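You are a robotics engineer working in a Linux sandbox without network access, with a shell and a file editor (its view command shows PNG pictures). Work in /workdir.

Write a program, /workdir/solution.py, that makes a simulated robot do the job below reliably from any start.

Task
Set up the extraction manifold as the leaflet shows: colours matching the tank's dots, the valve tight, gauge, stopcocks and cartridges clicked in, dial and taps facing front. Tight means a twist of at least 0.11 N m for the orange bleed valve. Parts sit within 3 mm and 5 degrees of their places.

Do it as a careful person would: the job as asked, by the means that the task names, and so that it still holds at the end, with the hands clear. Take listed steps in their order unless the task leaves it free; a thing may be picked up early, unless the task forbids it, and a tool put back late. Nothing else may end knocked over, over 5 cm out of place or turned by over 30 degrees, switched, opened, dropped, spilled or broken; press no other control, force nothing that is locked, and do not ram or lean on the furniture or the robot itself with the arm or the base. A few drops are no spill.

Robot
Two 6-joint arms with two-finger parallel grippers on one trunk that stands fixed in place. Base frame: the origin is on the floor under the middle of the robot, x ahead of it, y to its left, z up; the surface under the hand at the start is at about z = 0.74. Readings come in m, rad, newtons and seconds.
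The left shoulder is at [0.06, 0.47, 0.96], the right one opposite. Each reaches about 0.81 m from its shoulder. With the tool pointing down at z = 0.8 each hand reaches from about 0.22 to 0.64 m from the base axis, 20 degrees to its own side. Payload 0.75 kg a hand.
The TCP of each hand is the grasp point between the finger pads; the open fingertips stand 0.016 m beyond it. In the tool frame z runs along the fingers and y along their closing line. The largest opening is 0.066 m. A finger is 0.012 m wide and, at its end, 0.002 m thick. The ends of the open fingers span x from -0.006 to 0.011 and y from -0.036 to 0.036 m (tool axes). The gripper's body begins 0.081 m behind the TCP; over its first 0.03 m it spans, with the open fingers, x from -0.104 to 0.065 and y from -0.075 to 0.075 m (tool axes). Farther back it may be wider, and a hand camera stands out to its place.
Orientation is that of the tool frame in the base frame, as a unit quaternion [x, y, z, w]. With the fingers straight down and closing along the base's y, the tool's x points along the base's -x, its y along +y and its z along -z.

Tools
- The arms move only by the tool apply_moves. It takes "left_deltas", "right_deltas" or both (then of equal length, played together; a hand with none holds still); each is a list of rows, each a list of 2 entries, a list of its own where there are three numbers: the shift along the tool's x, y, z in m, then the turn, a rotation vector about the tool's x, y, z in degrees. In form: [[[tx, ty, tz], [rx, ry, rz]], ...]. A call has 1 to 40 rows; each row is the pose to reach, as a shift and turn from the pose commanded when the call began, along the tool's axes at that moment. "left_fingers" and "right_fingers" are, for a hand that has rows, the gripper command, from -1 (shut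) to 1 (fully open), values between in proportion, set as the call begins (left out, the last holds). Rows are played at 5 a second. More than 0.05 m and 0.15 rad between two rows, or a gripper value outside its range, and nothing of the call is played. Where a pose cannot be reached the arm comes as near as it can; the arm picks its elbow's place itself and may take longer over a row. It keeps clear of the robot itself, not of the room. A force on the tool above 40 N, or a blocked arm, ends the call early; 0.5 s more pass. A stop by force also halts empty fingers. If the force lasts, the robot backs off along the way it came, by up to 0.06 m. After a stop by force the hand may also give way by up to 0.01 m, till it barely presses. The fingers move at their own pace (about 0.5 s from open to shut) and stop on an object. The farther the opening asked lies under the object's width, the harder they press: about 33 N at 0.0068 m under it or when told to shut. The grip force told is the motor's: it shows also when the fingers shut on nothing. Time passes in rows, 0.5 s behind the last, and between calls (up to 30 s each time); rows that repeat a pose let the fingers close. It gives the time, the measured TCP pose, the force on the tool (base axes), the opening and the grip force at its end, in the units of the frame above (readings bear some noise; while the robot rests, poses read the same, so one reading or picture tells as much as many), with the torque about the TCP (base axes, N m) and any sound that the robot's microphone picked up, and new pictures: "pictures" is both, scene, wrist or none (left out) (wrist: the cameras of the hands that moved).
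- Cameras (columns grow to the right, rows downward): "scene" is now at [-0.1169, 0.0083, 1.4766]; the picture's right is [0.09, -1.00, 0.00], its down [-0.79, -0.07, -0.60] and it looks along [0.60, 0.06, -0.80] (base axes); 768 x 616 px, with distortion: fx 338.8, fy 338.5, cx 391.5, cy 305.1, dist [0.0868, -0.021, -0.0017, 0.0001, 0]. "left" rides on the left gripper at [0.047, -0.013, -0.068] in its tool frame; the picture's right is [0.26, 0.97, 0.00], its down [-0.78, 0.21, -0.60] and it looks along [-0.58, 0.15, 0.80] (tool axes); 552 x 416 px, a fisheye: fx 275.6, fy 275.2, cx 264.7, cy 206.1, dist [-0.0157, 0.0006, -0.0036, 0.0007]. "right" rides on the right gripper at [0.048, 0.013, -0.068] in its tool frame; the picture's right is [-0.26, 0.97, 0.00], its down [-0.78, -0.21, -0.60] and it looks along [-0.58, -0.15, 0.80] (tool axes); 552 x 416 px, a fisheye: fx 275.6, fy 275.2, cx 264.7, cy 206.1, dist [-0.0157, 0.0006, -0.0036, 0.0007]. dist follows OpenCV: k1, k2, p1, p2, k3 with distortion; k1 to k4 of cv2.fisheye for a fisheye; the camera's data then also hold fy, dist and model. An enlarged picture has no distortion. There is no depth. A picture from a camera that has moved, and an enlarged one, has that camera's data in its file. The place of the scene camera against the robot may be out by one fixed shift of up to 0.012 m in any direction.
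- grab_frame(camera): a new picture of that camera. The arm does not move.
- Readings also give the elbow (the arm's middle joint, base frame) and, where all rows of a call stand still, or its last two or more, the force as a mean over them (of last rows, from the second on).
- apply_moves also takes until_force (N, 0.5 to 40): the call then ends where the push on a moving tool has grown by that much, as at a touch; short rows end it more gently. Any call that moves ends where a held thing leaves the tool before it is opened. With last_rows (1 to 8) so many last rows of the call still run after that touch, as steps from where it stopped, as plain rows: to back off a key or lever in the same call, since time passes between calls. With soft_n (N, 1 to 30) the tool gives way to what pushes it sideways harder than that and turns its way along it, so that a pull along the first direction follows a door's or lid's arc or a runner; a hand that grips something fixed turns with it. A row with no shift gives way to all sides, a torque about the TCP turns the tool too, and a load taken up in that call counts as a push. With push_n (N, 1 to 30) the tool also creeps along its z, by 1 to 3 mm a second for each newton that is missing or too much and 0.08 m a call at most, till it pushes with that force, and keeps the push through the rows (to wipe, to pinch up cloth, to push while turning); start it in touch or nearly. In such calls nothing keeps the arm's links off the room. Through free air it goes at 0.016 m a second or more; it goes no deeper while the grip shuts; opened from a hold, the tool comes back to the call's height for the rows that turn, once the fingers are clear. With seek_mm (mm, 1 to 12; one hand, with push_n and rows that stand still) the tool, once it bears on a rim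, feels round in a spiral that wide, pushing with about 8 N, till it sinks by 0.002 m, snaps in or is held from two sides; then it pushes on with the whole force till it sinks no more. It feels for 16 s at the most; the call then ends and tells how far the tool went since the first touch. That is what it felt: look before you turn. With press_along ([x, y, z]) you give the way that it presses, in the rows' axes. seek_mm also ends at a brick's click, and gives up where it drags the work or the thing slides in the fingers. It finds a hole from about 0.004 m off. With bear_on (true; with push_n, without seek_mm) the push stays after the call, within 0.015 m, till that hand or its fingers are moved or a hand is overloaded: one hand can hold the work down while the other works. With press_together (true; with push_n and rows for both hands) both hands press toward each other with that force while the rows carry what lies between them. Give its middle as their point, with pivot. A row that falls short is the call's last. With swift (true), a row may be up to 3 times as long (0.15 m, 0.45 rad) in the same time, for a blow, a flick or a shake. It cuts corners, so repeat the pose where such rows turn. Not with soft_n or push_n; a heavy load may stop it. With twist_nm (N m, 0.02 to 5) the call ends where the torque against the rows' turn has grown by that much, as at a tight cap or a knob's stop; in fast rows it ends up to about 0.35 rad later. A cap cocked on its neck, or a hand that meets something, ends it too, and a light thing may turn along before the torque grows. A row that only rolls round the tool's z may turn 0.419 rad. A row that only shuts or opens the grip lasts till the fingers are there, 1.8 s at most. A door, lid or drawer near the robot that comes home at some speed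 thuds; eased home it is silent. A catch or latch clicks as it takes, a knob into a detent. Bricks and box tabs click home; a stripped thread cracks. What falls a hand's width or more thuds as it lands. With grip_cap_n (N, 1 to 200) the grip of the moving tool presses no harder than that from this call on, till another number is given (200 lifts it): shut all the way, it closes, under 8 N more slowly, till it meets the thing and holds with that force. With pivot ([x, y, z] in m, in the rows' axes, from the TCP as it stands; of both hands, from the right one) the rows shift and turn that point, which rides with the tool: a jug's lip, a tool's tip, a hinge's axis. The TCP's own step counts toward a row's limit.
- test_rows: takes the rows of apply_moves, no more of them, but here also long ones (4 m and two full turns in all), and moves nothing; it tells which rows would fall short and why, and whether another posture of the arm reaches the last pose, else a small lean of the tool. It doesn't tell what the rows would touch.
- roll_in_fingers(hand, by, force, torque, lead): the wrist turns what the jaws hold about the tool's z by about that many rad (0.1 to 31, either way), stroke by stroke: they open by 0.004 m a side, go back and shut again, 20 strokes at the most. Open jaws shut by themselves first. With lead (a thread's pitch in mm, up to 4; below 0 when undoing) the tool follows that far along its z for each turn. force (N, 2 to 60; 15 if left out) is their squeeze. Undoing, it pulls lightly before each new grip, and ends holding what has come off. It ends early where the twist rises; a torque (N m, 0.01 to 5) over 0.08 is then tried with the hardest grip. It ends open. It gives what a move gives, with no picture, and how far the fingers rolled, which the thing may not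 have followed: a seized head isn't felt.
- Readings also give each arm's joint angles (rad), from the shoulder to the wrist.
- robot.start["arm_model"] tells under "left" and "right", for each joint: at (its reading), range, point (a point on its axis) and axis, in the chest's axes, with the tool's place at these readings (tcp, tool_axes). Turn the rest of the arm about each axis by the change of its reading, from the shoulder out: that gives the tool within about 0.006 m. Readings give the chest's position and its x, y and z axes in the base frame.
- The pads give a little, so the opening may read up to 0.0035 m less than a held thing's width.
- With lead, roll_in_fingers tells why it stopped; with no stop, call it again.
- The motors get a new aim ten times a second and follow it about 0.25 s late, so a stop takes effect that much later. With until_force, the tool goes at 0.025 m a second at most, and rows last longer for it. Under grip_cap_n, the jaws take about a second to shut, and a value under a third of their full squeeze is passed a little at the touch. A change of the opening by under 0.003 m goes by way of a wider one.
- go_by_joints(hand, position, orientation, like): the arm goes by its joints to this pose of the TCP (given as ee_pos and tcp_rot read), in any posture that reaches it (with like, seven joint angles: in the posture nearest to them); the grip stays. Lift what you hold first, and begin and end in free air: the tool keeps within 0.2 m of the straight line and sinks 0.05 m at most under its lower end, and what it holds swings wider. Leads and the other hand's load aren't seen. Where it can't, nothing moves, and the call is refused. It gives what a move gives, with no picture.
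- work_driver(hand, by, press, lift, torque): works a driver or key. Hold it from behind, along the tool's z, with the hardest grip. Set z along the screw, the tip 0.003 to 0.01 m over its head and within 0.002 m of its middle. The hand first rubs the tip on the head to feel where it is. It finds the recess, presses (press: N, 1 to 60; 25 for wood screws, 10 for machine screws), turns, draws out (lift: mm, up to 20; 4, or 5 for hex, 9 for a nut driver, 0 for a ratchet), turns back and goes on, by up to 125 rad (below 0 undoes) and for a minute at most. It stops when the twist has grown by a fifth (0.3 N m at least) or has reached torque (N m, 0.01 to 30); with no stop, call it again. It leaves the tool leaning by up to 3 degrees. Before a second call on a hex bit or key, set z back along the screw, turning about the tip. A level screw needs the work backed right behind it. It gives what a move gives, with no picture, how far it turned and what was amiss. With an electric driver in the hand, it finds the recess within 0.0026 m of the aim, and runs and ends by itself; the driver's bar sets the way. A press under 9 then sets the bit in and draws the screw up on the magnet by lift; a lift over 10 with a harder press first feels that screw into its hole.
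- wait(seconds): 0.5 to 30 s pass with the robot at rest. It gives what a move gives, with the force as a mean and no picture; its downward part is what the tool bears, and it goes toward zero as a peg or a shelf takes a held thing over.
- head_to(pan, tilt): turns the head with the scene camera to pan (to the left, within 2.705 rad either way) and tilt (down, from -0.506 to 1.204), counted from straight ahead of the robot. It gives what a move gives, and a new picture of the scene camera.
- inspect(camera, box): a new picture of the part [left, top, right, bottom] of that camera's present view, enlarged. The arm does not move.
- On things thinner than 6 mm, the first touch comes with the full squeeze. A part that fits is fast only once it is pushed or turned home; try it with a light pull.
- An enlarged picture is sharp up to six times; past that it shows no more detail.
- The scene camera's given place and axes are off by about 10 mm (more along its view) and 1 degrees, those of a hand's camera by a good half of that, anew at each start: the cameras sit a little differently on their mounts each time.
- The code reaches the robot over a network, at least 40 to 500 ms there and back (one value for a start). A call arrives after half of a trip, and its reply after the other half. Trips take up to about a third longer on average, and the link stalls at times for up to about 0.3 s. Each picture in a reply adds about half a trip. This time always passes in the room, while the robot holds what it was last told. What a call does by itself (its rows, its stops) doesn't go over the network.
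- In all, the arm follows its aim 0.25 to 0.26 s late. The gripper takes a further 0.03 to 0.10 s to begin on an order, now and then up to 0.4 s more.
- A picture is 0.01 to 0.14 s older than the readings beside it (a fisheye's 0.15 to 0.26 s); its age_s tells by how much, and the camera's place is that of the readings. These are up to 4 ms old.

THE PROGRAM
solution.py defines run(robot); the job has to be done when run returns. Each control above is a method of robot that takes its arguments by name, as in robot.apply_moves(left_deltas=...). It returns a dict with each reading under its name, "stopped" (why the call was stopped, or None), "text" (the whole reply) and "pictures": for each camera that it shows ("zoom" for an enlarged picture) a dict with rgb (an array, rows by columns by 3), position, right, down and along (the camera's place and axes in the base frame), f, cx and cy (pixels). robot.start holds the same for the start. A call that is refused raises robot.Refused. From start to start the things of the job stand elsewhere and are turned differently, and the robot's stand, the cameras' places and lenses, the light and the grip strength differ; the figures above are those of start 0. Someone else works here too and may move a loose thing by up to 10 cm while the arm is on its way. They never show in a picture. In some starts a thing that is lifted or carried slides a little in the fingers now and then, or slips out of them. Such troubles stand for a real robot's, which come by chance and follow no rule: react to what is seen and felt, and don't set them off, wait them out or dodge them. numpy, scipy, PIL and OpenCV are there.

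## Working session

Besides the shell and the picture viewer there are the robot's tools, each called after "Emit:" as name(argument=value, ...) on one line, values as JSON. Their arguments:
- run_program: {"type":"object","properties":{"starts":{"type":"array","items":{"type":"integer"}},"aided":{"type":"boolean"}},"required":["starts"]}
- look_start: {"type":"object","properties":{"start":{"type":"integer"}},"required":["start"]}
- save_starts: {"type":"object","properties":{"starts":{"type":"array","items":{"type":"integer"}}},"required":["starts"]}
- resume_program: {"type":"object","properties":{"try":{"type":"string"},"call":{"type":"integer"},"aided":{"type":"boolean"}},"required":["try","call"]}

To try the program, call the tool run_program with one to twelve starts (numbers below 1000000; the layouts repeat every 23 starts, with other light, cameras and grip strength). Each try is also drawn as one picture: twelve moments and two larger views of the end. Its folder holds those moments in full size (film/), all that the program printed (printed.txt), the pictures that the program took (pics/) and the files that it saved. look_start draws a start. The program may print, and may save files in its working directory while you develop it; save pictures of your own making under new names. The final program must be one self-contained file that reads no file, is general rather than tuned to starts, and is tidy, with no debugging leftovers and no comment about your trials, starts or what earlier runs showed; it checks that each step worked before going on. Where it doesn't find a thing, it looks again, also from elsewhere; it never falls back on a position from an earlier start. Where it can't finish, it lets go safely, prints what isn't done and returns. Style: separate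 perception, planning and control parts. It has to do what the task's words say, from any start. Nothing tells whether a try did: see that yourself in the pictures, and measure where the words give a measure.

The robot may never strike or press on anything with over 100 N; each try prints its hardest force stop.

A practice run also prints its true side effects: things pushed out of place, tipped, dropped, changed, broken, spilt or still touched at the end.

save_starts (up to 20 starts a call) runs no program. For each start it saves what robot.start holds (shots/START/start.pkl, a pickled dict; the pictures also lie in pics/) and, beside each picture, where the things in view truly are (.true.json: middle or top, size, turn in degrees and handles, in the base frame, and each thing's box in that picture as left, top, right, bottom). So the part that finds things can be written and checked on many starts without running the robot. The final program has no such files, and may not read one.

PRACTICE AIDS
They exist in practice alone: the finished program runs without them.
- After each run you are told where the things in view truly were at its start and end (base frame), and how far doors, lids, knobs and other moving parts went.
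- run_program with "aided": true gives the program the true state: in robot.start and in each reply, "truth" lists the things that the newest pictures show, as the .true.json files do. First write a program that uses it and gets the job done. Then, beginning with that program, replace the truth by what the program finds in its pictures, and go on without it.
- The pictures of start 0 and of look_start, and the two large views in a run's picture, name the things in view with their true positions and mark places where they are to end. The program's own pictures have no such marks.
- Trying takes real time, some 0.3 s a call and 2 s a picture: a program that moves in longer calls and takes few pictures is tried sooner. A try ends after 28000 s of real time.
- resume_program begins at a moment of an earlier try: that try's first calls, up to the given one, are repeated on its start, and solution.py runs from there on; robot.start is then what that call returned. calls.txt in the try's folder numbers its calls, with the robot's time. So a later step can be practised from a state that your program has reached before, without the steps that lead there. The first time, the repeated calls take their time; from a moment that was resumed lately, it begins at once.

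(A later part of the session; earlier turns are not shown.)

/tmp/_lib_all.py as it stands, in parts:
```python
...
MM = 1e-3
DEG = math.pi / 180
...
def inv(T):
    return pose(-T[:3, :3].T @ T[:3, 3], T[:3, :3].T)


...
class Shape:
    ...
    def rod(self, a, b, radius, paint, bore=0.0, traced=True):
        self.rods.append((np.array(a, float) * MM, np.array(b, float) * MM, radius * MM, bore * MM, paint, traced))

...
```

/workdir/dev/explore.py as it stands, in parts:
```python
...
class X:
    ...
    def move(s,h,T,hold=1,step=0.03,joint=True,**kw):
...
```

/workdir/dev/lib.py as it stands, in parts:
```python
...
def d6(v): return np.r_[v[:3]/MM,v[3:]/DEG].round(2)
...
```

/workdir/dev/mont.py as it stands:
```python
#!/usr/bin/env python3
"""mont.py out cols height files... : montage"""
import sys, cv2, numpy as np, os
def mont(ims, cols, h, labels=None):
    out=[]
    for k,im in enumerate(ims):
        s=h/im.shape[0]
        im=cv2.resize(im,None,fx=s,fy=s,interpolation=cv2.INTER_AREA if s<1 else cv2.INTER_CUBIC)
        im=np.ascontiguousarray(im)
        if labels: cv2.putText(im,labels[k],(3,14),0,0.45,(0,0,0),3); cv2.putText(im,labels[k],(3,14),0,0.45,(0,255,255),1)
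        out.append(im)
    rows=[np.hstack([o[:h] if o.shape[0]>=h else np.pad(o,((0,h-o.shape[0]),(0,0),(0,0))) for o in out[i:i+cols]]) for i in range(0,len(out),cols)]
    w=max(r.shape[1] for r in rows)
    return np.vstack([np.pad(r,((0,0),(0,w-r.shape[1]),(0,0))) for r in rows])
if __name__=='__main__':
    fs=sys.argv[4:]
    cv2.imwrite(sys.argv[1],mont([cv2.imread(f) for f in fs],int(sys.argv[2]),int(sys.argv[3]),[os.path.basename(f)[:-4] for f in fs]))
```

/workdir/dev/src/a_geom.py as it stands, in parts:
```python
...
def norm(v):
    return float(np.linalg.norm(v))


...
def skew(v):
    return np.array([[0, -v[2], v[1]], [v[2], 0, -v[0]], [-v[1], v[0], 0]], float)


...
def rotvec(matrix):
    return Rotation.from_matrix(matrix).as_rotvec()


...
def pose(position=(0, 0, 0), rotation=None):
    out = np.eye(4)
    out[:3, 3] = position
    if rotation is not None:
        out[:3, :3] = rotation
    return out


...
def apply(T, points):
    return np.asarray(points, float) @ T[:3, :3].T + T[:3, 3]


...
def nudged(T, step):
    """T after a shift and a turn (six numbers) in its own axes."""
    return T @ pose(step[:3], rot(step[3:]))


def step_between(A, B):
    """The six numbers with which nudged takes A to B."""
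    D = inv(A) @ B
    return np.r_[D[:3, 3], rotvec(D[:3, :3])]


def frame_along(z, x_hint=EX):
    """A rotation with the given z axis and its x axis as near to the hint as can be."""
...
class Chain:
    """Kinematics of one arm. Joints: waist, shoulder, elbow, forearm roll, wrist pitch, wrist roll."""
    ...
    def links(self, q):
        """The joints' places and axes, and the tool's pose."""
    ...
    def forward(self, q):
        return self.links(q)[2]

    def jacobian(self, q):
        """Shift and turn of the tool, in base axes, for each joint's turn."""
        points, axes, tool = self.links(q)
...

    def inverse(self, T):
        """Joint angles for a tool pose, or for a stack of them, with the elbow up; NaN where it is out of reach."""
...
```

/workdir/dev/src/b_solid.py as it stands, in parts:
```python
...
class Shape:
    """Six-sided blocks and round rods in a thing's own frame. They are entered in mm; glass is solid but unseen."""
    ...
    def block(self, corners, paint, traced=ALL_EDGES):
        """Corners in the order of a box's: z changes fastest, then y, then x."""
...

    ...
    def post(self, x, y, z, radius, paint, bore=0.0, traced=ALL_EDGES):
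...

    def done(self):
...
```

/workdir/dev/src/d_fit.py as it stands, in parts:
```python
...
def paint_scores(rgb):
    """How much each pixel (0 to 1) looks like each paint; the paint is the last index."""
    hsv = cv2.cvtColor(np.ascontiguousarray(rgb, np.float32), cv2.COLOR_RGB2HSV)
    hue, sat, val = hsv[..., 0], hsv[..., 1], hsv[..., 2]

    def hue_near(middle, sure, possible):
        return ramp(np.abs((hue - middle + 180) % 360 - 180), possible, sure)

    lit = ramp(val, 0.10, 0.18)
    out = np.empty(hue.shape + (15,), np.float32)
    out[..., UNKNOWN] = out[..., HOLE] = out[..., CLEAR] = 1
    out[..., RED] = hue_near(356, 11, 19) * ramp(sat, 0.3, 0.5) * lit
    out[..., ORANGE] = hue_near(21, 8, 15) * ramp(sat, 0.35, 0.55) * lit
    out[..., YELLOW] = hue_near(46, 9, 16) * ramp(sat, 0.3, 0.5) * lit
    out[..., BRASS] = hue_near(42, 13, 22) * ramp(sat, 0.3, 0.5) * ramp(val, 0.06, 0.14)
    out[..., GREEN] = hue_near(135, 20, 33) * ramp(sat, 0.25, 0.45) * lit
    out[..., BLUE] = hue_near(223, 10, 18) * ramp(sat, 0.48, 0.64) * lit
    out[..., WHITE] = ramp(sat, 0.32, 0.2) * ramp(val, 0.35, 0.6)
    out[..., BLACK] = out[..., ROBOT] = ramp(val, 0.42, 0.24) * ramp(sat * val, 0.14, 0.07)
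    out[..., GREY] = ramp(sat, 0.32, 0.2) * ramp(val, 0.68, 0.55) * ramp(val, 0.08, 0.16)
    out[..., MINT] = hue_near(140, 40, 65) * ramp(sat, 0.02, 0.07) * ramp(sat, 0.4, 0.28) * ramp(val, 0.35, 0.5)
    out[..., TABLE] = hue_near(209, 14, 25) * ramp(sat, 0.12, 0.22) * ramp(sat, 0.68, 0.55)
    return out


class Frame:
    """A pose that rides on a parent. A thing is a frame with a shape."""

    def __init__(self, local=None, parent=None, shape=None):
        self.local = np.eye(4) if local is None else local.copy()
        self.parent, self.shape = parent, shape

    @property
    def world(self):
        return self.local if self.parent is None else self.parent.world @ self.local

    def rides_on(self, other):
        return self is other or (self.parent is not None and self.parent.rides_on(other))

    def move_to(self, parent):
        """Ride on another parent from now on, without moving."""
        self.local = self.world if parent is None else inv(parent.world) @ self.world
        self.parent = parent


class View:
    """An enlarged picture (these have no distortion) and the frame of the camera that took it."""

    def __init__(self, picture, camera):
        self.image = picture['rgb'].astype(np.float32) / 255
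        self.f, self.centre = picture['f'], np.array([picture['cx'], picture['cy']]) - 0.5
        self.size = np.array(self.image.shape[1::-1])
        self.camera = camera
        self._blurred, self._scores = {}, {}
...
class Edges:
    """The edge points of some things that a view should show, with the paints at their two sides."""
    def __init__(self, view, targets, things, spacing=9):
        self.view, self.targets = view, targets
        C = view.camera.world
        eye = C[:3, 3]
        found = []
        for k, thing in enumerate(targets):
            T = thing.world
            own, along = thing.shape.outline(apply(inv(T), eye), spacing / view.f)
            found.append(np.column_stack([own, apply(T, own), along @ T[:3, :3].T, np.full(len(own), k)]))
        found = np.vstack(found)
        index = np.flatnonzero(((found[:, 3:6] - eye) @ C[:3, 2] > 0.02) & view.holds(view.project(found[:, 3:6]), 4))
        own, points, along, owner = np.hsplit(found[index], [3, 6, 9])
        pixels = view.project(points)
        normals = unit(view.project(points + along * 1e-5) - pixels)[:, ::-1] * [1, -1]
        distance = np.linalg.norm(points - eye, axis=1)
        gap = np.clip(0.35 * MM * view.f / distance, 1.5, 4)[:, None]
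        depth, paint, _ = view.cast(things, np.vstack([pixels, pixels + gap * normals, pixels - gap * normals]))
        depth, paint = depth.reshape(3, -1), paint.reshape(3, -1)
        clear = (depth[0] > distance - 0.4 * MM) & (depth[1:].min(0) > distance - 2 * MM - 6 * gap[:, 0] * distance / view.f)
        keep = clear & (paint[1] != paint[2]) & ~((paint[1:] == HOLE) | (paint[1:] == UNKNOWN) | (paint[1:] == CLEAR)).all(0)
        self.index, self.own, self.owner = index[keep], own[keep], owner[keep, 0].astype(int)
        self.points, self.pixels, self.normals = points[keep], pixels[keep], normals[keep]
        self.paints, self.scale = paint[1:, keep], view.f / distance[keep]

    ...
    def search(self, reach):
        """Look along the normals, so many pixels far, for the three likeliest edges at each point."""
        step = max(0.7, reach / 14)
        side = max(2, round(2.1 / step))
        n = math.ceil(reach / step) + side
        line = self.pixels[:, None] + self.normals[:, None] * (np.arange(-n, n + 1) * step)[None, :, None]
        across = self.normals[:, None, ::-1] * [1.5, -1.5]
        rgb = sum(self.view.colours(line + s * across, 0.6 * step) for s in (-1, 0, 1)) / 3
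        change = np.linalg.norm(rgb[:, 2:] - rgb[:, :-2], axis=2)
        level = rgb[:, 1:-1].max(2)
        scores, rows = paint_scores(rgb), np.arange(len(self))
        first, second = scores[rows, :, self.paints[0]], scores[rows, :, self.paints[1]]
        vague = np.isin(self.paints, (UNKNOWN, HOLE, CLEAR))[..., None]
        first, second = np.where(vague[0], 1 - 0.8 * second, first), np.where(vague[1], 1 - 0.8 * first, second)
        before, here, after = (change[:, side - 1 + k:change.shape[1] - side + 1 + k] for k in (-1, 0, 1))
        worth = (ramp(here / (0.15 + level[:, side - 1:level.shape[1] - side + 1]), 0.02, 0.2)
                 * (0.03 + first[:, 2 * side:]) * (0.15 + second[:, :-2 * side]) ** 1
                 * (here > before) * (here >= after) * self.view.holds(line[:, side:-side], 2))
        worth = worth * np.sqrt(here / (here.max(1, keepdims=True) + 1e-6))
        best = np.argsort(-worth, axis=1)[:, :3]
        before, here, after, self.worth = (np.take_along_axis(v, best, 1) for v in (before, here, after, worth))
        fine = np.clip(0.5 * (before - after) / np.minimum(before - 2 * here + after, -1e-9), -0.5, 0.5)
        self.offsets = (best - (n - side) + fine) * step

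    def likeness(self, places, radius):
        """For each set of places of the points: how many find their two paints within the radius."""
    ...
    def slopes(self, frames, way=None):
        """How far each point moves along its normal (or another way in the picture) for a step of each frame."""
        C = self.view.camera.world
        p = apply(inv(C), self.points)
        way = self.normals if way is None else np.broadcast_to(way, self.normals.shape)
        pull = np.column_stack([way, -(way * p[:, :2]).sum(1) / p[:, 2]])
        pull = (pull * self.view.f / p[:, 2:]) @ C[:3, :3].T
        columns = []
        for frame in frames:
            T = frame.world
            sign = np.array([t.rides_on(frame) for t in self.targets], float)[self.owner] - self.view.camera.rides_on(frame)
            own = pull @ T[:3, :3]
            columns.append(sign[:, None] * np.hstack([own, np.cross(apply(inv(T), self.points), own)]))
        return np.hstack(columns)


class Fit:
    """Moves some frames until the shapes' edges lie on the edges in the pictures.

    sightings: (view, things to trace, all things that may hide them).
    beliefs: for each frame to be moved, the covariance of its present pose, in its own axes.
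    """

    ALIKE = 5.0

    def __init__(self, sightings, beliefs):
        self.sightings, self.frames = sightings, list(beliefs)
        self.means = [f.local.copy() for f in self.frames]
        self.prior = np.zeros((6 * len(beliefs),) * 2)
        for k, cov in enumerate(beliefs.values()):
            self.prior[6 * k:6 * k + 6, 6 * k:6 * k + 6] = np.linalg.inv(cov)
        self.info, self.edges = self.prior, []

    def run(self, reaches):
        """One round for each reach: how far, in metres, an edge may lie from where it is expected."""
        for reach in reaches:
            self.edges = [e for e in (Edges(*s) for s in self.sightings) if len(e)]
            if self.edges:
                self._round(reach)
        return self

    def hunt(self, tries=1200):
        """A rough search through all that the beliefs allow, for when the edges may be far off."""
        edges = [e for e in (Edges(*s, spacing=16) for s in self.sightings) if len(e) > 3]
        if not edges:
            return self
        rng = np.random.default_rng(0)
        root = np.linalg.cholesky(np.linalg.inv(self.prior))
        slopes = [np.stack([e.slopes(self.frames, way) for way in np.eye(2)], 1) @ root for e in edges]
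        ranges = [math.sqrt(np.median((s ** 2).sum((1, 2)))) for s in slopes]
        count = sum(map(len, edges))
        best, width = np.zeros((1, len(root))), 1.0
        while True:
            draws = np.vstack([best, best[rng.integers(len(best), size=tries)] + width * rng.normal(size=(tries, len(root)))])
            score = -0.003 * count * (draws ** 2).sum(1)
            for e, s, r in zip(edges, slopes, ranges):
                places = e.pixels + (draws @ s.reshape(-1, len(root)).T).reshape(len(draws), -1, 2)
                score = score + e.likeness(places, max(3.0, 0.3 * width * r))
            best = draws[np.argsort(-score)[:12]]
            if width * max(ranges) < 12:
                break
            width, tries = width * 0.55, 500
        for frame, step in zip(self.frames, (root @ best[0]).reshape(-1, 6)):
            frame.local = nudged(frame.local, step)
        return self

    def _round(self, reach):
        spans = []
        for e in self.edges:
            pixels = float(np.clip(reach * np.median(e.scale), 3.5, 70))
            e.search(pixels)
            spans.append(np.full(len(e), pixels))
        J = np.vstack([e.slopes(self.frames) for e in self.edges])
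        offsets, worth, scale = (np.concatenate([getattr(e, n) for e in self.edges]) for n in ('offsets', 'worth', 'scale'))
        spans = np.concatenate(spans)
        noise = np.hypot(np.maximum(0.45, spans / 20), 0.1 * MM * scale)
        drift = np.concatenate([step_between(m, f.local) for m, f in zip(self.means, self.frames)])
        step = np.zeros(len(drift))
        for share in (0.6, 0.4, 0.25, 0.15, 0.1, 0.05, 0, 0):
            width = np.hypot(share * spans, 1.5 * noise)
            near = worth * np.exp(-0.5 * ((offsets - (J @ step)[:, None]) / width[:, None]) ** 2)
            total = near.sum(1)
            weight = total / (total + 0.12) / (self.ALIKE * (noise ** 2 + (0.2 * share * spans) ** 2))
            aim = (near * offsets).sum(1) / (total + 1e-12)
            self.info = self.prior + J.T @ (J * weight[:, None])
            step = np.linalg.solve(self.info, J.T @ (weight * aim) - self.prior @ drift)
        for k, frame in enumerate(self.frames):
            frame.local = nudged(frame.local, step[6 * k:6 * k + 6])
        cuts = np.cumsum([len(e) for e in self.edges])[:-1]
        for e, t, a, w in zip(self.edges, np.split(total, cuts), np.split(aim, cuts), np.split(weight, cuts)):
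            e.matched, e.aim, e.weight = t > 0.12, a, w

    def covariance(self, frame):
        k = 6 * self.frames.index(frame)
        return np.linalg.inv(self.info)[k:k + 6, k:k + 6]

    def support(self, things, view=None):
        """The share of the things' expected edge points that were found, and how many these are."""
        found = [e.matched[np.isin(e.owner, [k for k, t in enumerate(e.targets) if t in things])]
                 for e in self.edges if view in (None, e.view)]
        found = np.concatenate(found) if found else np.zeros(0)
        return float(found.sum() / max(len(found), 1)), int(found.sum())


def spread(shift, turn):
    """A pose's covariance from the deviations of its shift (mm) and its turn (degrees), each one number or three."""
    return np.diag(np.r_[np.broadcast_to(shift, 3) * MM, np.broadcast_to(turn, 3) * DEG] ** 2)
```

View /tmp/m.png

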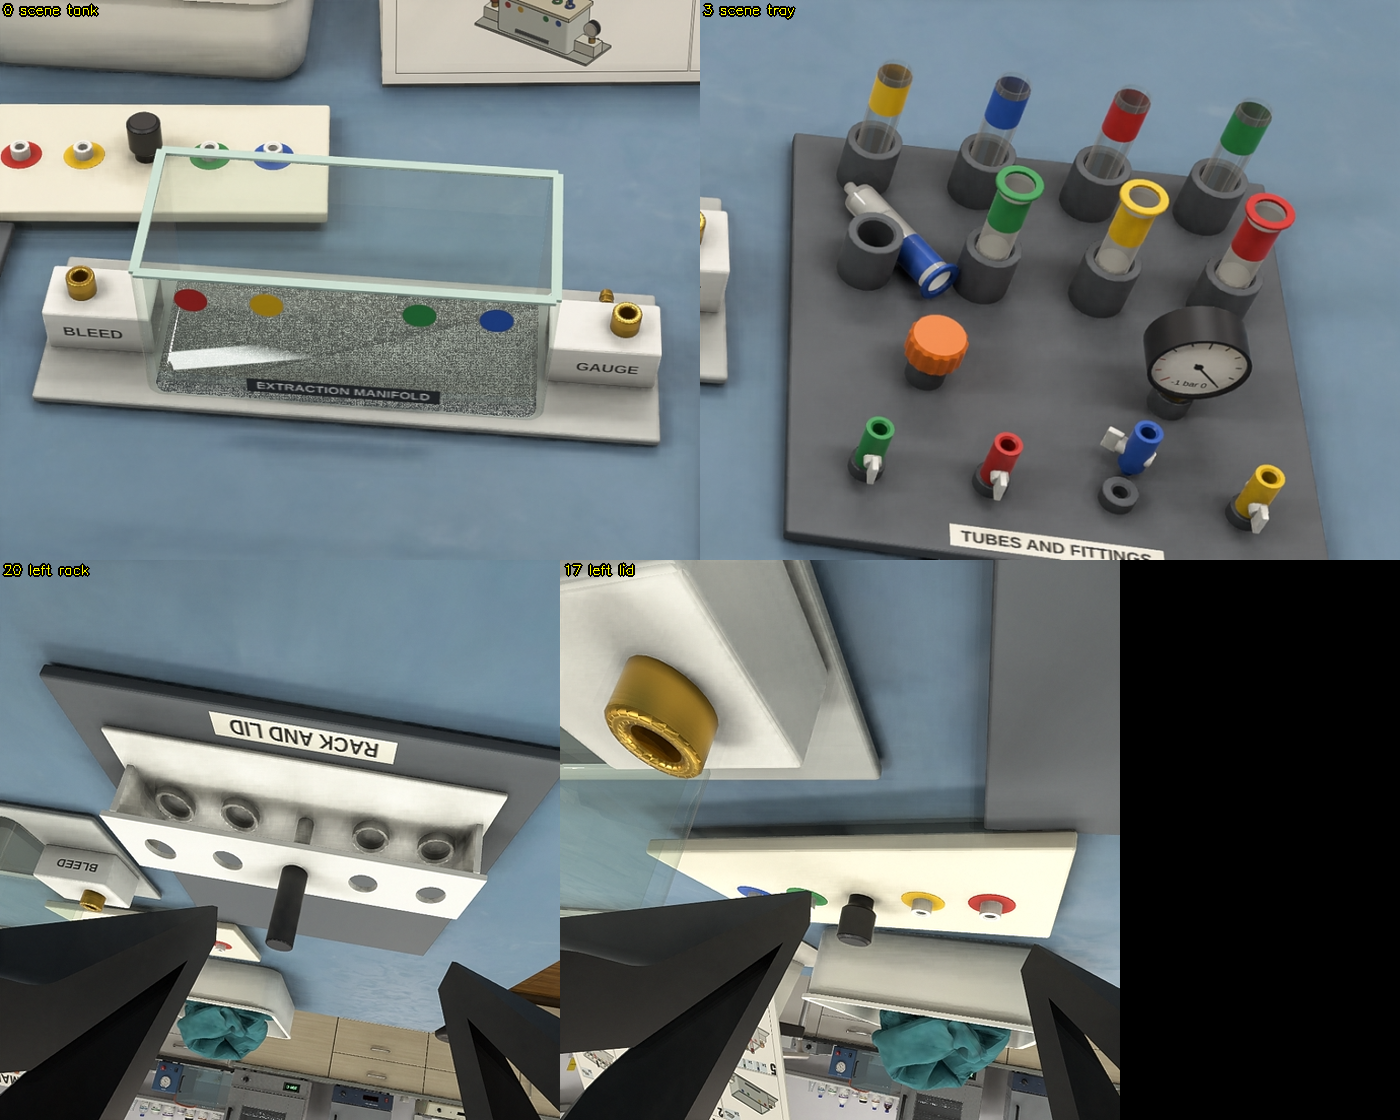

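```bash
cd /workdir; cat > dev/src/c_things.py <<'E'


# The things of the job. Each stands on the origin of its frame, with its front toward -x.

TABLE_TOP = 0.74
BOARD = 10 * MM
SEATS = {RED: 82, YELLOW: 41, GREEN: -41, BLUE: -82}
PORT_Y, PORT_TOP = 158, 51
TANK_FLOOR, RIM = 10, 111
RACK_TOP = 41
LID_SKIRT, LID_PLATE, LID_PORT = 7, 17, 24.3
STOPCOCK_TOP = 31
TUBE_ROW, CARTRIDGE_ROW, FITTING_ROW, STOPCOCK_ROW = 89.5, 29.5, -30, -89
COLUMNS = (81, 27, -27, -81)


def tank_shape():
    s = Shape()
    s.box((-55, 55), (-181, 181), (0, 6), WHITE, TOP_EDGES)
    s.box((-44, 44), (-109, 109), (6, TANK_FLOOR), UNKNOWN, NO_EDGES)
    for k in (-1, 1):
        s.box((-18.6, 18.6), (k * 115, k * 178.6), (6, 38.5), WHITE, TOP_EDGES)
        s.post(0, k * PORT_Y, (38.5, PORT_TOP), 8.4, BRASS, 4.6)
        s.box((k * 44.1, k * 49.9), (-115, 115), (RIM - 0.1, RIM), MINT, TOP_EDGES)
        s.box((-49.9, 49.9), (k * 109.2, k * 115), (RIM - 0.1, RIM), MINT, TOP_EDGES)
        s.box((k * 44, k * 50), (-115, 115), (6, RIM), GLASS)
        s.box((-50, 50), (k * 109, k * 115), (6, RIM), GLASS)
    s.rod((18, -PORT_Y, 22), (42, -PORT_Y, 22), 4, BRASS, traced=NO_EDGES)
    for colour, y in SEATS.items():
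        s.rod((-50.3, y, 95), (-50.5, y, 95), 8.9, colour, traced=TOP_EDGES)
    return s.done()


def tray_shape():
    s = Shape()
    s.box((-128, 116), (-115, 115), (-10, 0), GREY, TOP_EDGES)
    s.box((-121, -110), (-45, 45), (0, 0.1), WHITE, TOP_EDGES)
    for y in COLUMNS:
        s.post(TUBE_ROW, y, (0, 28), 13, GREY, 8.6, TOP_EDGES)
        s.post(CARTRIDGE_ROW, y, (0, 28), 13, GREY, 8.6, TOP_EDGES)
        s.post(STOPCOCK_ROW, y, (0, 7), 7, GREY, 3.4, TOP_EDGES)
    for y in (-54, 54):
        s.post(FITTING_ROW, y, (0, 11), 8.5, GREY, 4.6, TOP_EDGES)
    return s.done()


def mat_shape():
    s = Shape()
    s.box((-165, 165), (-125, 125), (-10, 0), GREY, TOP_EDGES)
    return s.done()


def table_shape():
    s = Shape()
    s.box((-200, 1100), (-900, 900), (-40, 0), TABLE, NO_EDGES)
    return s.done()


def rack_shape(_):
    s = Shape()
    s.box((-41, 41), (-106, 106), (0, 3), WHITE, TOP_EDGES)
    s.box((-22, 22), (-106, 106), (RACK_TOP - 3, RACK_TOP), WHITE, TOP_EDGES)
    for k in (-1, 1):
        s.box((-20, 20), (k * 100, k * 103), (3, RACK_TOP - 3), UNKNOWN, NO_EDGES)
    for y in SEATS.values():
        s.post(0, y, (RACK_TOP, RACK_TOP + 0.05), 8.8, HOLE, traced=TOP_EDGES)
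        s.post(0, y, (3, 11), 11.5, UNKNOWN, traced=NO_EDGES)
    s.post(0, 0, (3, RACK_TOP - 3), 4, UNKNOWN, traced=NO_EDGES)
    s.post(0, 0, (RACK_TOP, 88), 7.7, BLACK)
    return s.done()


def lid_shape(_):
    s = Shape()
    s.box((-43, 43), (-108, 108), (0, LID_SKIRT), UNKNOWN, NO_EDGES)
    s.box((-53, 53), (-118, 118), (LID_SKIRT, LID_PLATE), WHITE, TOP_EDGES)
    for colour, y in SEATS.items():
        s.post(0, y, (LID_PLATE, LID_PLATE + 0.2), 13.5, colour, traced=TOP_EDGES)
        s.post(0, y, (LID_PLATE, LID_PORT), 6, WHITE, 3)
    s.post(0, 0, (LID_PLATE, 26), 7.8, BLACK)
    s.post(0, 0, (26, 45), 10.8, BLACK)
    return s.done()


def tube_shape(colour):
    s = Shape()
    s.post(0, 0, (0, 75), 7.95, GLASS)
    s.post(0, 0, (52.5, 67), 8, colour, 7)
    return s.done()


def stopcock_shape(colour):
    s = Shape()
    s.post(0, 0, (0, 7), 2.5, colour)
    s.post(0, 0, (7, STOPCOCK_TOP), 6, colour, 3.1)
    s.rod((-7.8, 0, 15.4), (6.7, 0, 15.4), 3.8, WHITE)
    s.box((-15, -7.8), (-1.3, 1.3), (9.7, 21.1), WHITE)
    return s.done()


def cartridge_shape(colour):
    s = Shape()
    s.post(0, 0, (0, 9), 2.5, WHITE)
    s.post(0, 0, (9, 30), 7.7, WHITE)
    s.post(0, 0, (30, 70.4), 7.7, UNKNOWN, traced=NO_EDGES)
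    s.post(0, 0, (46.3, 66.2), 7.85, colour)
    s.post(0, 0, (70.4, 72), 10.3, colour, 6.6)
    return s.done()


def gauge_shape(_):
    s = Shape()
    s.post(0, 0, (0, 11), 4, BRASS)
    s.post(0, 0, (11, 19), 6.5, BRASS)
    s.rod((9, 0, 39), (-10, 0, 39), 21, BLACK)
    s.rod((-10, 0, 39), (-10.05, 0, 39), 18.6, WHITE, traced=TOP_EDGES)
    return s.done()


def valve_shape(_):
    s = Shape()
    s.post(0, 0, (0, 11), 4, BRASS)
    s.post(0, 0, (11, 17.5), 6.5, BRASS)
    s.post(0, 0, (17.5, 30), 12.8, ORANGE)
    return s.done()


# The hand, in the tool's frame. A finger's frame lies at its side of the opening.

FINGERTIP = np.array([3.5, 0, 16]) * MM
WIDEST = 66 * MM


def finger_shape(side):
    sections = [(16, (-1.5, 8.5), (-0.1, 1.4)), (-25, (-17, 16.4), (4.2, 19.8)), (-40, (-23.5, 21), (5.7, 25.5)),
                (-48, (-28, 30), (6.5, 28)), (-72, (-28, 30), (7, 28))]
    s = Shape()
    for k, (front, back) in enumerate(zip(sections, sections[1:])):
        s.block([(xs[i], side * ys[j], z) for i in (0, 1) for j in (0, 1) for z, xs, ys in (back, front)],
                ROBOT, NO_EDGES if k else ALL_EDGES)
    return s.done()


def palm_shape(side):
    s = Shape()
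    s.box((-24, 26), (-77, 77), (-99, -72), ROBOT, NO_EDGES)
    s.box((-40, 18), (-45, 45), (-135, -85), ROBOT, NO_EDGES)
    s.box((-114, -40), (-23, 23), (-136, -95), ROBOT, NO_EDGES)
    s.box((26, 66), (side * 1, -side * 27), (-92, -68), GLASS)
    s.rod((0, 0, -135), (0, 0, -225), 40, ROBOT, traced=NO_EDGES)
    return s.done()


def limb_shape(length):
    s = Shape()
    s.post(0, 0, (-30, length), 45, ROBOT, traced=NO_EDGES)
    return s.done()
E
python - <<'E'
p='/workdir/dev/src/d_fit.py'; s=open(p).read()
head=s[:s.index('class Frame:')]
view=s[s.index('class View:'):s.index('class Fit:')]
head=head.replace("out[..., CLEAR]","out[..., GLASS]")
view=view.replace("~((paint[1:] == HOLE) | (paint[1:] == UNKNOWN) | (paint[1:] == CLEAR)).all(0)","~np.isin(paint[1:], VAGUE).all(0)").replace("(UNKNOWN, HOLE, CLEAR)","VAGUE").replace("(0.15 + second[:, :-2 * side]) ** 1","(0.15 + second[:, :-2 * side])")
view=view.replace("columns.append(sign[:, None] * np.hstack([own, np.cross(apply(inv(T), self.points), own)]))","columns.append(sign[:, None] * np.hstack([own, np.cross(apply(inv(T), self.points), own)]) @ frame.gain())")
frames='''def spread(shift, turn):
    """A pose's covariance from the deviations of its shift (mm) and its turn (degrees), each one number or three."""
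    return np.diag(np.r_[np.broadcast_to(shift, 3) * MM, np.broadcast_to(turn, 3) * DEG] ** 2)


class Frame:
    """A pose that rides on a parent. A thing is a frame with a shape."""

    def __init__(self, local=None, parent=None, shape=None):
        self.state = np.eye(4) if local is None else local.copy()
        self.parent, self.shape = parent, shape

    @property
    def local(self):
        return self.state

    @property
    def world(self):
        return self.local if self.parent is None else self.parent.world @ self.local

    def line(self):
        """This frame and all that it rides on."""
        return [self] + (self.parent.line() if self.parent else [])

    def rides_on(self, other):
        return other in self.line()

    def nudge(self, step):
        self.state = nudged(self.state, step)

    def gain(self):
        """The frame's shift and turn, in its own axes, for each number of a nudge."""
        return np.eye(6)


class Joints(Frame):
    """The tool's pose by an arm's joint readings. What is unsure here are the readings' offsets."""

    def __init__(self, chain, parent):
        super().__init__(parent=parent)
        self.chain, self.state, self.angles, self._known = chain, np.zeros(6), np.zeros(6), (None, None)

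    @property
    def local(self):
        q = self.angles + self.state
        if not np.array_equal(q, self._known[0]):
            self._known = q, self.chain.forward(q)
        return self._known[1]

    def nudge(self, step):
        self.state = self.state + step

    def gain(self):
        return np.kron(np.eye(2), self.local[:3, :3].T) @ self.chain.jacobian(self.angles + self.state)


class Belief:
    """How unsure the frames are, all together: one covariance with six rows for each."""

    def __init__(self):
        self.frames, self.cov = [], np.zeros((0, 0))

    def rows(self, frames):
        return np.concatenate([6 * self.frames.index(f) + np.arange(6) for f in frames])

    def doubt(self, frame, cov, keep=0.0):
        """Keep this share of what is known of the frame's error, and add a new one."""
        if frame not in self.frames:
            self.frames.append(frame)
            self.cov = np.pad(self.cov, (0, 6))
        rows = self.rows([frame])
        self.cov[rows] *= keep
        self.cov[:, rows] *= keep
        self.cov[np.ix_(rows, rows)] += cov

    def _sway(self, carrier, place):
        """How a place that rides on the carrier moves, in its own axes, with each of the unsure numbers."""
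        out = np.zeros((6, len(self.cov)))
        for frame in carrier.line() if carrier else []:
            if frame in self.frames:
                D = inv(place) @ frame.world
                R = D[:3, :3]
                out[:, self.rows([frame])] = np.block([[R, skew(D[:3, 3]) @ R], [np.zeros((3, 3)), R]]) @ frame.gain()
        return out

    def between(self, frame, other, place):
        """The covariance of a place on the frame as seen from the other frame."""
        sway = self._sway(frame, place) - self._sway(other, place)
        return sway @ self.cov @ sway.T

    def attach(self, frame, parent):
        """Let the frame ride on another parent from now on, without moving it."""
        place = frame.world
        change = np.eye(len(self.cov))
        change[self.rows([frame])] = self._sway(frame, place) - self._sway(parent, place)
        self.cov = change @ self.cov @ change.T
        frame.state, frame.parent = (inv(parent.world) @ place if parent else place), parent

    def learn(self, frames, step, cov):
        """These frames were nudged by the step and are now as sure as cov says; let the others follow."""
        rows = self.rows(frames)
        before = self.cov[np.ix_(rows, rows)]
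        gain = np.linalg.solve(before, self.cov[rows]).T
        for frame, follow in zip(self.frames, (gain @ step).reshape(-1, 6)):
            if frame not in frames:
                frame.nudge(follow)
        self.cov = self.cov - gain @ (before - cov) @ gain.T
        self.cov = (self.cov + self.cov.T) / 2

    def observe(self, frame, other, place, wanted, noise):
        """Learn that a place on the frame lies as wanted, seen from the other frame, within the noise."""
        sway = self._sway(frame, place) - self._sway(other, place)
        gain = self.cov @ sway.T @ np.linalg.inv(sway @ self.cov @ sway.T + noise)
        for each, step in zip(self.frames, (gain @ step_between(place, wanted)).reshape(-1, 6)):
            each.nudge(step)
        self.cov = self.cov - gain @ sway @ self.cov
        self.cov = (self.cov + self.cov.T) / 2


'''
fit='''class Fit:
    """Moves the unsure frames until the shapes' edges lie on the edges in the pictures. Ends with keep or undo.

    A sighting is a view and the things to trace in it; any of the things given besides may hide them.
    """

    ALIKE = 5.0

    def __init__(self, belief, sightings, things):
        self.belief, self.sightings, self.things = belief, sightings, things
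        carriers = {f for view, targets in sightings for end in [view.camera] + targets for f in end.line()}
        self.frames = [f for f in belief.frames if f in carriers]
        self.before = [f.state for f in self.frames]
        rows = belief.rows(self.frames)
        self.cov = belief.cov[np.ix_(rows, rows)]
        self.prior = self.info = np.linalg.inv(self.cov)
        self.step, self.edges = np.zeros(len(rows)), []

    def _trace(self, spacing):
        return [e for e in (Edges(view, targets, self.things, spacing) for view, targets in self.sightings) if len(e) > 3]

    def _nudge(self, step):
        self.step = self.step + step
        for frame, own in zip(self.frames, step.reshape(-1, 6)):
            frame.nudge(own)

    def hunt(self, tries=1000):
        """A rough search through all that the belief allows, for when the edges may be far off."""
        edges = self._trace(14)
        if not edges:
            return self
        root = np.linalg.cholesky(self.cov)
        slopes = [np.stack([e.slopes(self.frames, way) for way in np.eye(2)], 1) @ root for e in edges]
        flat = np.concatenate(slopes).reshape(-1, len(root))
        sizes, ways = np.linalg.eigh(flat.T @ flat / len(flat))
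        ways = ways[:, sizes > min(0.25, 0.5 * sizes[-1])]
        slopes = [s @ ways for s in slopes]
        ranges = [math.sqrt(np.median((s ** 2).sum((1, 2)))) for s in slopes]
        rng, best, width = np.random.default_rng(0), np.zeros((1, ways.shape[1])), 1.0
        while width * max(ranges) > 5:
            draws = best[rng.integers(len(best), size=tries)] + width * rng.normal(size=(tries, best.shape[1]))
            draws = np.vstack([best, draws])
            score = -0.0015 * len(flat) * (draws ** 2).sum(1)
            for e, s, r in zip(edges, slopes, ranges):
                places = e.pixels + (draws @ s.reshape(-1, best.shape[1]).T).reshape(len(draws), -1, 2)
                score = score + e.likeness(places, max(3.0, 0.3 * width * r))
            best = draws[np.argsort(-score)[:12]]
            width, tries = width * 0.55, 400
        self._nudge(root @ ways @ best[0])
        return self

    def run(self, reaches=(14, 9, 5, 4)):
        """One round for each reach: how many pixels an edge may lie from where it is expected."""
        for reach in reaches:
            self.edges = self._trace(9)
            if self.edges:
                self._round(reach)
        return self

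    def _round(self, reach):
        for e in self.edges:
            e.search(reach)
        J = np.vstack([e.slopes(self.frames) for e in self.edges])
        offsets, worth, scale = (np.concatenate([getattr(e, n) for e in self.edges]) for n in ('offsets', 'worth', 'scale'))
        noise = np.hypot(max(0.45, reach / 20), 0.1 * MM * scale)
        step = np.zeros(len(self.step))
        for share in (0.6, 0.4, 0.25, 0.15, 0.1, 0.05, 0, 0):
            width = np.hypot(share * reach, 1.5 * noise)
            near = worth * np.exp(-0.5 * ((offsets - (J @ step)[:, None]) / width[:, None]) ** 2)
            total = near.sum(1)
            weight = total / (total + 0.12) / (self.ALIKE * (noise ** 2 + (0.2 * share * reach) ** 2))
            aim = (near * offsets).sum(1) / (total + 1e-12)
            self.info = self.prior + J.T @ (J * weight[:, None])
            step = np.linalg.solve(self.info, J.T @ (weight * aim) - self.prior @ self.step)
        self._nudge(step)
        for e, t in zip(self.edges, np.split(total, np.cumsum([len(e) for e in self.edges])[:-1])):
            e.matched = t > 0.12

    def support(self, thing, view=None):
        """The share of the thing's expected edge points that were found, and how many were expected."""
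        found = [e.matched[e.owner == e.targets.index(thing)] for e in self.edges
                 if view in (None, e.view) and thing in e.targets]
        found = np.concatenate(found) if found else np.zeros(0)
        return float(found.sum() / max(len(found), 1)), len(found)

    def surprise(self):
        """By how many deviations the frames had to move."""
        return math.sqrt(self.step @ self.prior @ self.step)

    def keep(self):
        self.belief.learn(self.frames, self.step, np.linalg.inv(self.info))

    def undo(self):
        for frame, state in zip(self.frames, self.before):
            frame.state = state
'''
open('/workdir/dev/d_fit_old.py','w').write(s)
open(p,'w').write(head+frames+view+fit)
E
cat > dev/src/e_world.py <<'E'


# ======================================================================================
# Perception: what is where
# ======================================================================================

SIDES = {'left': 1, 'right': -1}


def camera_pose(picture):
    axes = np.column_stack([picture['right'], picture['down'], picture['along']])
    return pose(picture['position'], Rotation.from_matrix(axes).as_matrix())


def tool_pose(reply, side):
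    return pose(reply[f'{side}_ee_pos'], Rotation.from_quat(reply[f'{side}_tcp_rot']).as_matrix())


class Arm:
    """Where an arm truly is: its readings, their offsets, and a slack that changes as it moves."""

    SLACK = spread(0.8, 0.22)
    JITTER = spread(0.1, 0.04)

    def __init__(self, side, start, belief):
        self.side, self.belief = side, belief
        self.chain = Chain(start['arm_model'][side], np.array(start['chest position']))
        self.base = Frame()
        self.joints = Joints(self.chain, self.base)
        self.tool = Frame(parent=self.joints, shape=palm_shape(SIDES[side]))
        self.camera = Frame(inv(tool_pose(start, side)) @ camera_pose(start['pictures'][side]), self.tool)
        self.fingers = [Frame(parent=self.tool, shape=finger_shape(k)) for k in (-1, 1)]
        self.limbs = [Frame(parent=self.base, shape=limb_shape(300)) for _ in range(2)]
        self.body = self.fingers + [self.tool] + self.limbs
        belief.doubt(self.base, spread(3, 0.1))
        belief.doubt(self.joints, np.diag(np.array([1.0, 1.0, 1.3, 2.2, 2.2, 2.2]) * DEG) ** 2)
        belief.doubt(self.tool, self.SLACK)
        belief.doubt(self.camera, spread(3.5, 0.6))
        self.width = WIDEST
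        self.read(start)

    @property
    def angles(self):
        return self.joints.angles

    def read(self, reply):
        q = np.array(reply[f'{self.side}_joint angles'])[Chain.USED]
        reading = tool_pose(reply, self.side)
        for _ in range(2):
            T = self.chain.forward(q)
            weights = np.r_[[1 / (0.1 * MM)] * 3, [1 / (0.04 * DEG)] * 3]
            miss = np.r_[reading[:3, 3] - T[:3, 3], rotvec(reading[:3, :3] @ T[:3, :3].T)] * weights
            J = self.chain.jacobian(q) * weights[:, None]
            q = q + np.linalg.solve(J.T @ J + np.eye(6) / (0.1 * DEG) ** 2, J.T @ miss)
        travel = norm((q - self.angles) * [1, 1, 1, 0.5, 0.7, 0.3])
        if travel > 3e-4:
            keep = math.exp(-travel / 0.8)
            self.tool.state = nudged(np.eye(4), keep * step_between(np.eye(4), self.tool.state))
            self.belief.doubt(self.tool, (1 - keep ** 2) * self.SLACK + self.JITTER, keep)
        self.joints.angles, self.width = q, reply[f'{self.side}_gripper_width']
        for k, finger in zip((-1, 1), self.fingers):
            finger.state = pose((0, k * self.width / 2, 0))
        points = self.chain.links(q + self.joints.state)[0]
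        for limb, a, b in zip(self.limbs, points[1:], points[2:]):
            limb.state = pose(a, frame_along(b - a))

    def angles_for(self, T):
        """The joint readings at which the tool truly has this pose (or each of a stack of poses)."""
        return self.chain.inverse(inv(self.base.world) @ T @ inv(self.tool.local)) - self.joints.state

    def pose_at(self, q):
        return self.base.world @ self.chain.forward(q + self.joints.state) @ self.tool.local
E
cat > dev/src/h_hand.py <<'E'


# ======================================================================================
# Control
# ======================================================================================


class Hand:
    """Moves one arm. Each joint trails its command by a lead, within a band of friction that has to be crossed."""

    ROW_SHIFT, ROW_TURN = 0.04, 0.13

    def __init__(self, link, arm):
        self.link, self.arm, self.side, self.chain = link, arm, arm.side, arm.chain
        self.command = arm.angles.copy()
        self.opening = WIDEST

    def band(self, q):
        """The middle and the half width of the leads at which each joint rests."""
        points, _, tool = self.chain.links(q)
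        arm = math.hypot(*(0.5 * points[3] + 0.2 * tool[:3, 3] + 0.3 * points[2] - points[1])[:2]) / 0.37
        return (np.array([0, -0.026 * arm, -0.0045, 0, -0.002, 0]),
                np.array([0.0025, 0.0205 * arm, 0.008, 0.002, 0.005, 0.004]))

    def play(self, commands, **options):
        """One call through these joint commands."""
        origin = self.chain.forward(self.command)
        steps = [step_between(origin, self.chain.forward(q)) for q in commands]
        rows = [[step[:3].tolist(), (step[3:] / DEG).tolist()] for step in steps]
        reply = self.link.call('apply_moves', **{f'{self.side}_deltas': rows}, **options)
        self.command = commands[-1].copy()
        middle, half = self.band(self.arm.angles)
        lead = self.command - self.arm.angles
        if reply['stopped'] or 'push_n' in options:
            self.command = self.arm.angles + np.clip(lead, middle - half, middle + half)
        return reply

    def commands_along(self, path, pace=1.0):
        """Joint commands, one for each row, that take the readings through these joint angles."""
        commands, q, command = [], self.arm.angles, self.command
        for goal in path:
            middle, half = self.band(goal)
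            way = goal - q
            old_middle, old_half = self.band(q)
            inside = np.clip((command - q - old_middle) / old_half, -1, 1)
            aim = goal + middle + half * np.where(np.abs(way) > 4e-4, np.sign(way), inside)
            count = 1
            while True:
                rows = [command + (aim - command) * k / count for k in range(count + 1)]
                poses = [self.chain.forward(row) for row in rows]
                size = max(max(norm(s[:3]) / self.ROW_SHIFT, norm(s[3:]) / self.ROW_TURN)
                           for s in map(step_between, poses, poses[1:])) / pace
                if size <= 1:
                    break
                count = max(count + 1, math.ceil(count * size))
            commands += rows[1:]
            q, command = goal, aim
        return commands

    def follow(self, path, pace=1.0, rest=0, **options):
        commands = self.commands_along(path, pace)
        commands += commands[-1:] * rest
        for k in range(0, len(commands), 20):
            reply = self.play(commands[k:k + 20], **options)
            if reply['stopped']:
                break
        return reply

    def line(self, T, spacing=12 * MM):
        """Joint angles along the straight way from the tool's pose to this one."""
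        here = self.arm.tool.world
        step = step_between(here, T)
        count = max(1, math.ceil(max(norm(step[:3]) / spacing, norm(step[3:]) / 0.1)))
        return self.arm.angles_for(np.array([nudged(here, step * k / count) for k in range(1, count + 1)]))

    def grip(self, opening, **options):
        self.opening = opening
        return self.play([self.command] * 3, **{f'{self.side}_fingers': float(np.clip(2 * opening / WIDEST - 1, -1, 1))}, **options)
E
cat > dev/src/f_eyes.py <<'E'


class Eyes:
    """Takes enlarged pictures of places."""

    def __init__(self, link, cameras):
        self.link, self.cameras = link, cameras
        self.lenses = dict(link.robot.start['pictures'])

    def pixels(self, name, points):
        """Where points lie in a camera's whole picture."""
        lens, p = self.lenses[name], apply(inv(self.cameras[name].world), points)
        off = np.maximum(np.hypot(p[:, 0], p[:, 1]), 1e-9)
        angle, k = np.arctan2(off, p[:, 2]), lens['dist']
        if lens['model'] == 'fisheye':
            out = angle * (1 + k[0] * angle ** 2 + k[1] * angle ** 4)
        else:
            out = np.tan(np.minimum(angle, 1.05))
            out = out * (1 + k[0] * out ** 2 + k[1] * out ** 4)
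        return [lens['cx'], lens['cy']] + lens['f'] * p[:, :2] * (out / off)[:, None]

    def zoom(self, name, points, margin=8 * MM):
        """A view that holds the points, or None where they are not in the camera's picture."""
        camera, lens = self.cameras[name], self.lenses[name]
        size = np.array(lens['rgb'].shape[1::-1])
        pixels = self.pixels(name, points)
        pad = lens['f'] * margin / np.linalg.norm(points - camera.world[:3, 3], axis=1).min()
        low, high = np.maximum(pixels.min(0) - pad, 0), np.minimum(pixels.max(0) + pad, size)
        if (high - low < 4).any():
            return None
        half = np.maximum((high - low) / 2, size.min() / 12)
        middle = np.clip((low + high) / 2, half, size - half)
        box = [int(v) for v in np.r_[middle - half, middle + half]]
        return View(self.link.call('inspect', camera=name, box=box)['pictures']['zoom'], camera)
E
python - <<'E'
exec(open('/workdir/dev/lib.py').read())
for f in (tank_shape,tray_shape): print(f().reach)
st=pickle.load(open('/workdir/shots/0/start.pkl','rb'))
b=Belief(); a=Arm('left',st,b); print(a.angles,a.chain.inverse(a.joints.local),d6(step_between(a.joints.local,tool_pose(st,'left'))))
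a=Arm('right',st,b); q=np.array([.3,.2,1.2,.7,.9,-1.]); print(a.chain.inverse(np.array([a.chain.forward(q)]*2)))
L=pickle.load(open('/workdir/runs/005_start0/log.pkl','rb'))
for i in (4,5,6,24,34,44): print(L[i]['box'],L[i]['pic']['f'],L[i]['pic']['rgb'].shape,L[i]['pic']['cx'],L[i]['pic']['cy'])
E
```

```text
0.1971452510206624
0.1687305544351704
[0.9549 0.5206 1.0962 0.0008 1.5381 0.9549] [0.9549 0.5206 1.0962 0.0008 1.5381 0.9549] [ 0.02  0.03  0.02  0.02 -0.02 -0.  ]
[[ 0.3  0.2  1.2  0.7  0.9 -1. ]
 [ 0.3  0.2  1.2  0.7  0.9 -1. ]]
[50, 31, 397, 377] 269.7 (552, 552, 3) 363.4 281.0
[57, 0, 417, 317] 254.3 (552, 552, 3) 342.7 375.8
[88, 0, 473, 332] 232.1 (552, 552, 3) 237.1 356.6
[150, 0, 490, 338] 192.2 (552, 552, 3) 139.7 412.0
[242, 75, 341, 174] 1322.5 (552, 552, 3) 129.9 706.9
[207, 162, 272, 227] 2059.2 (552, 552, 3) 469.0 365.5
```

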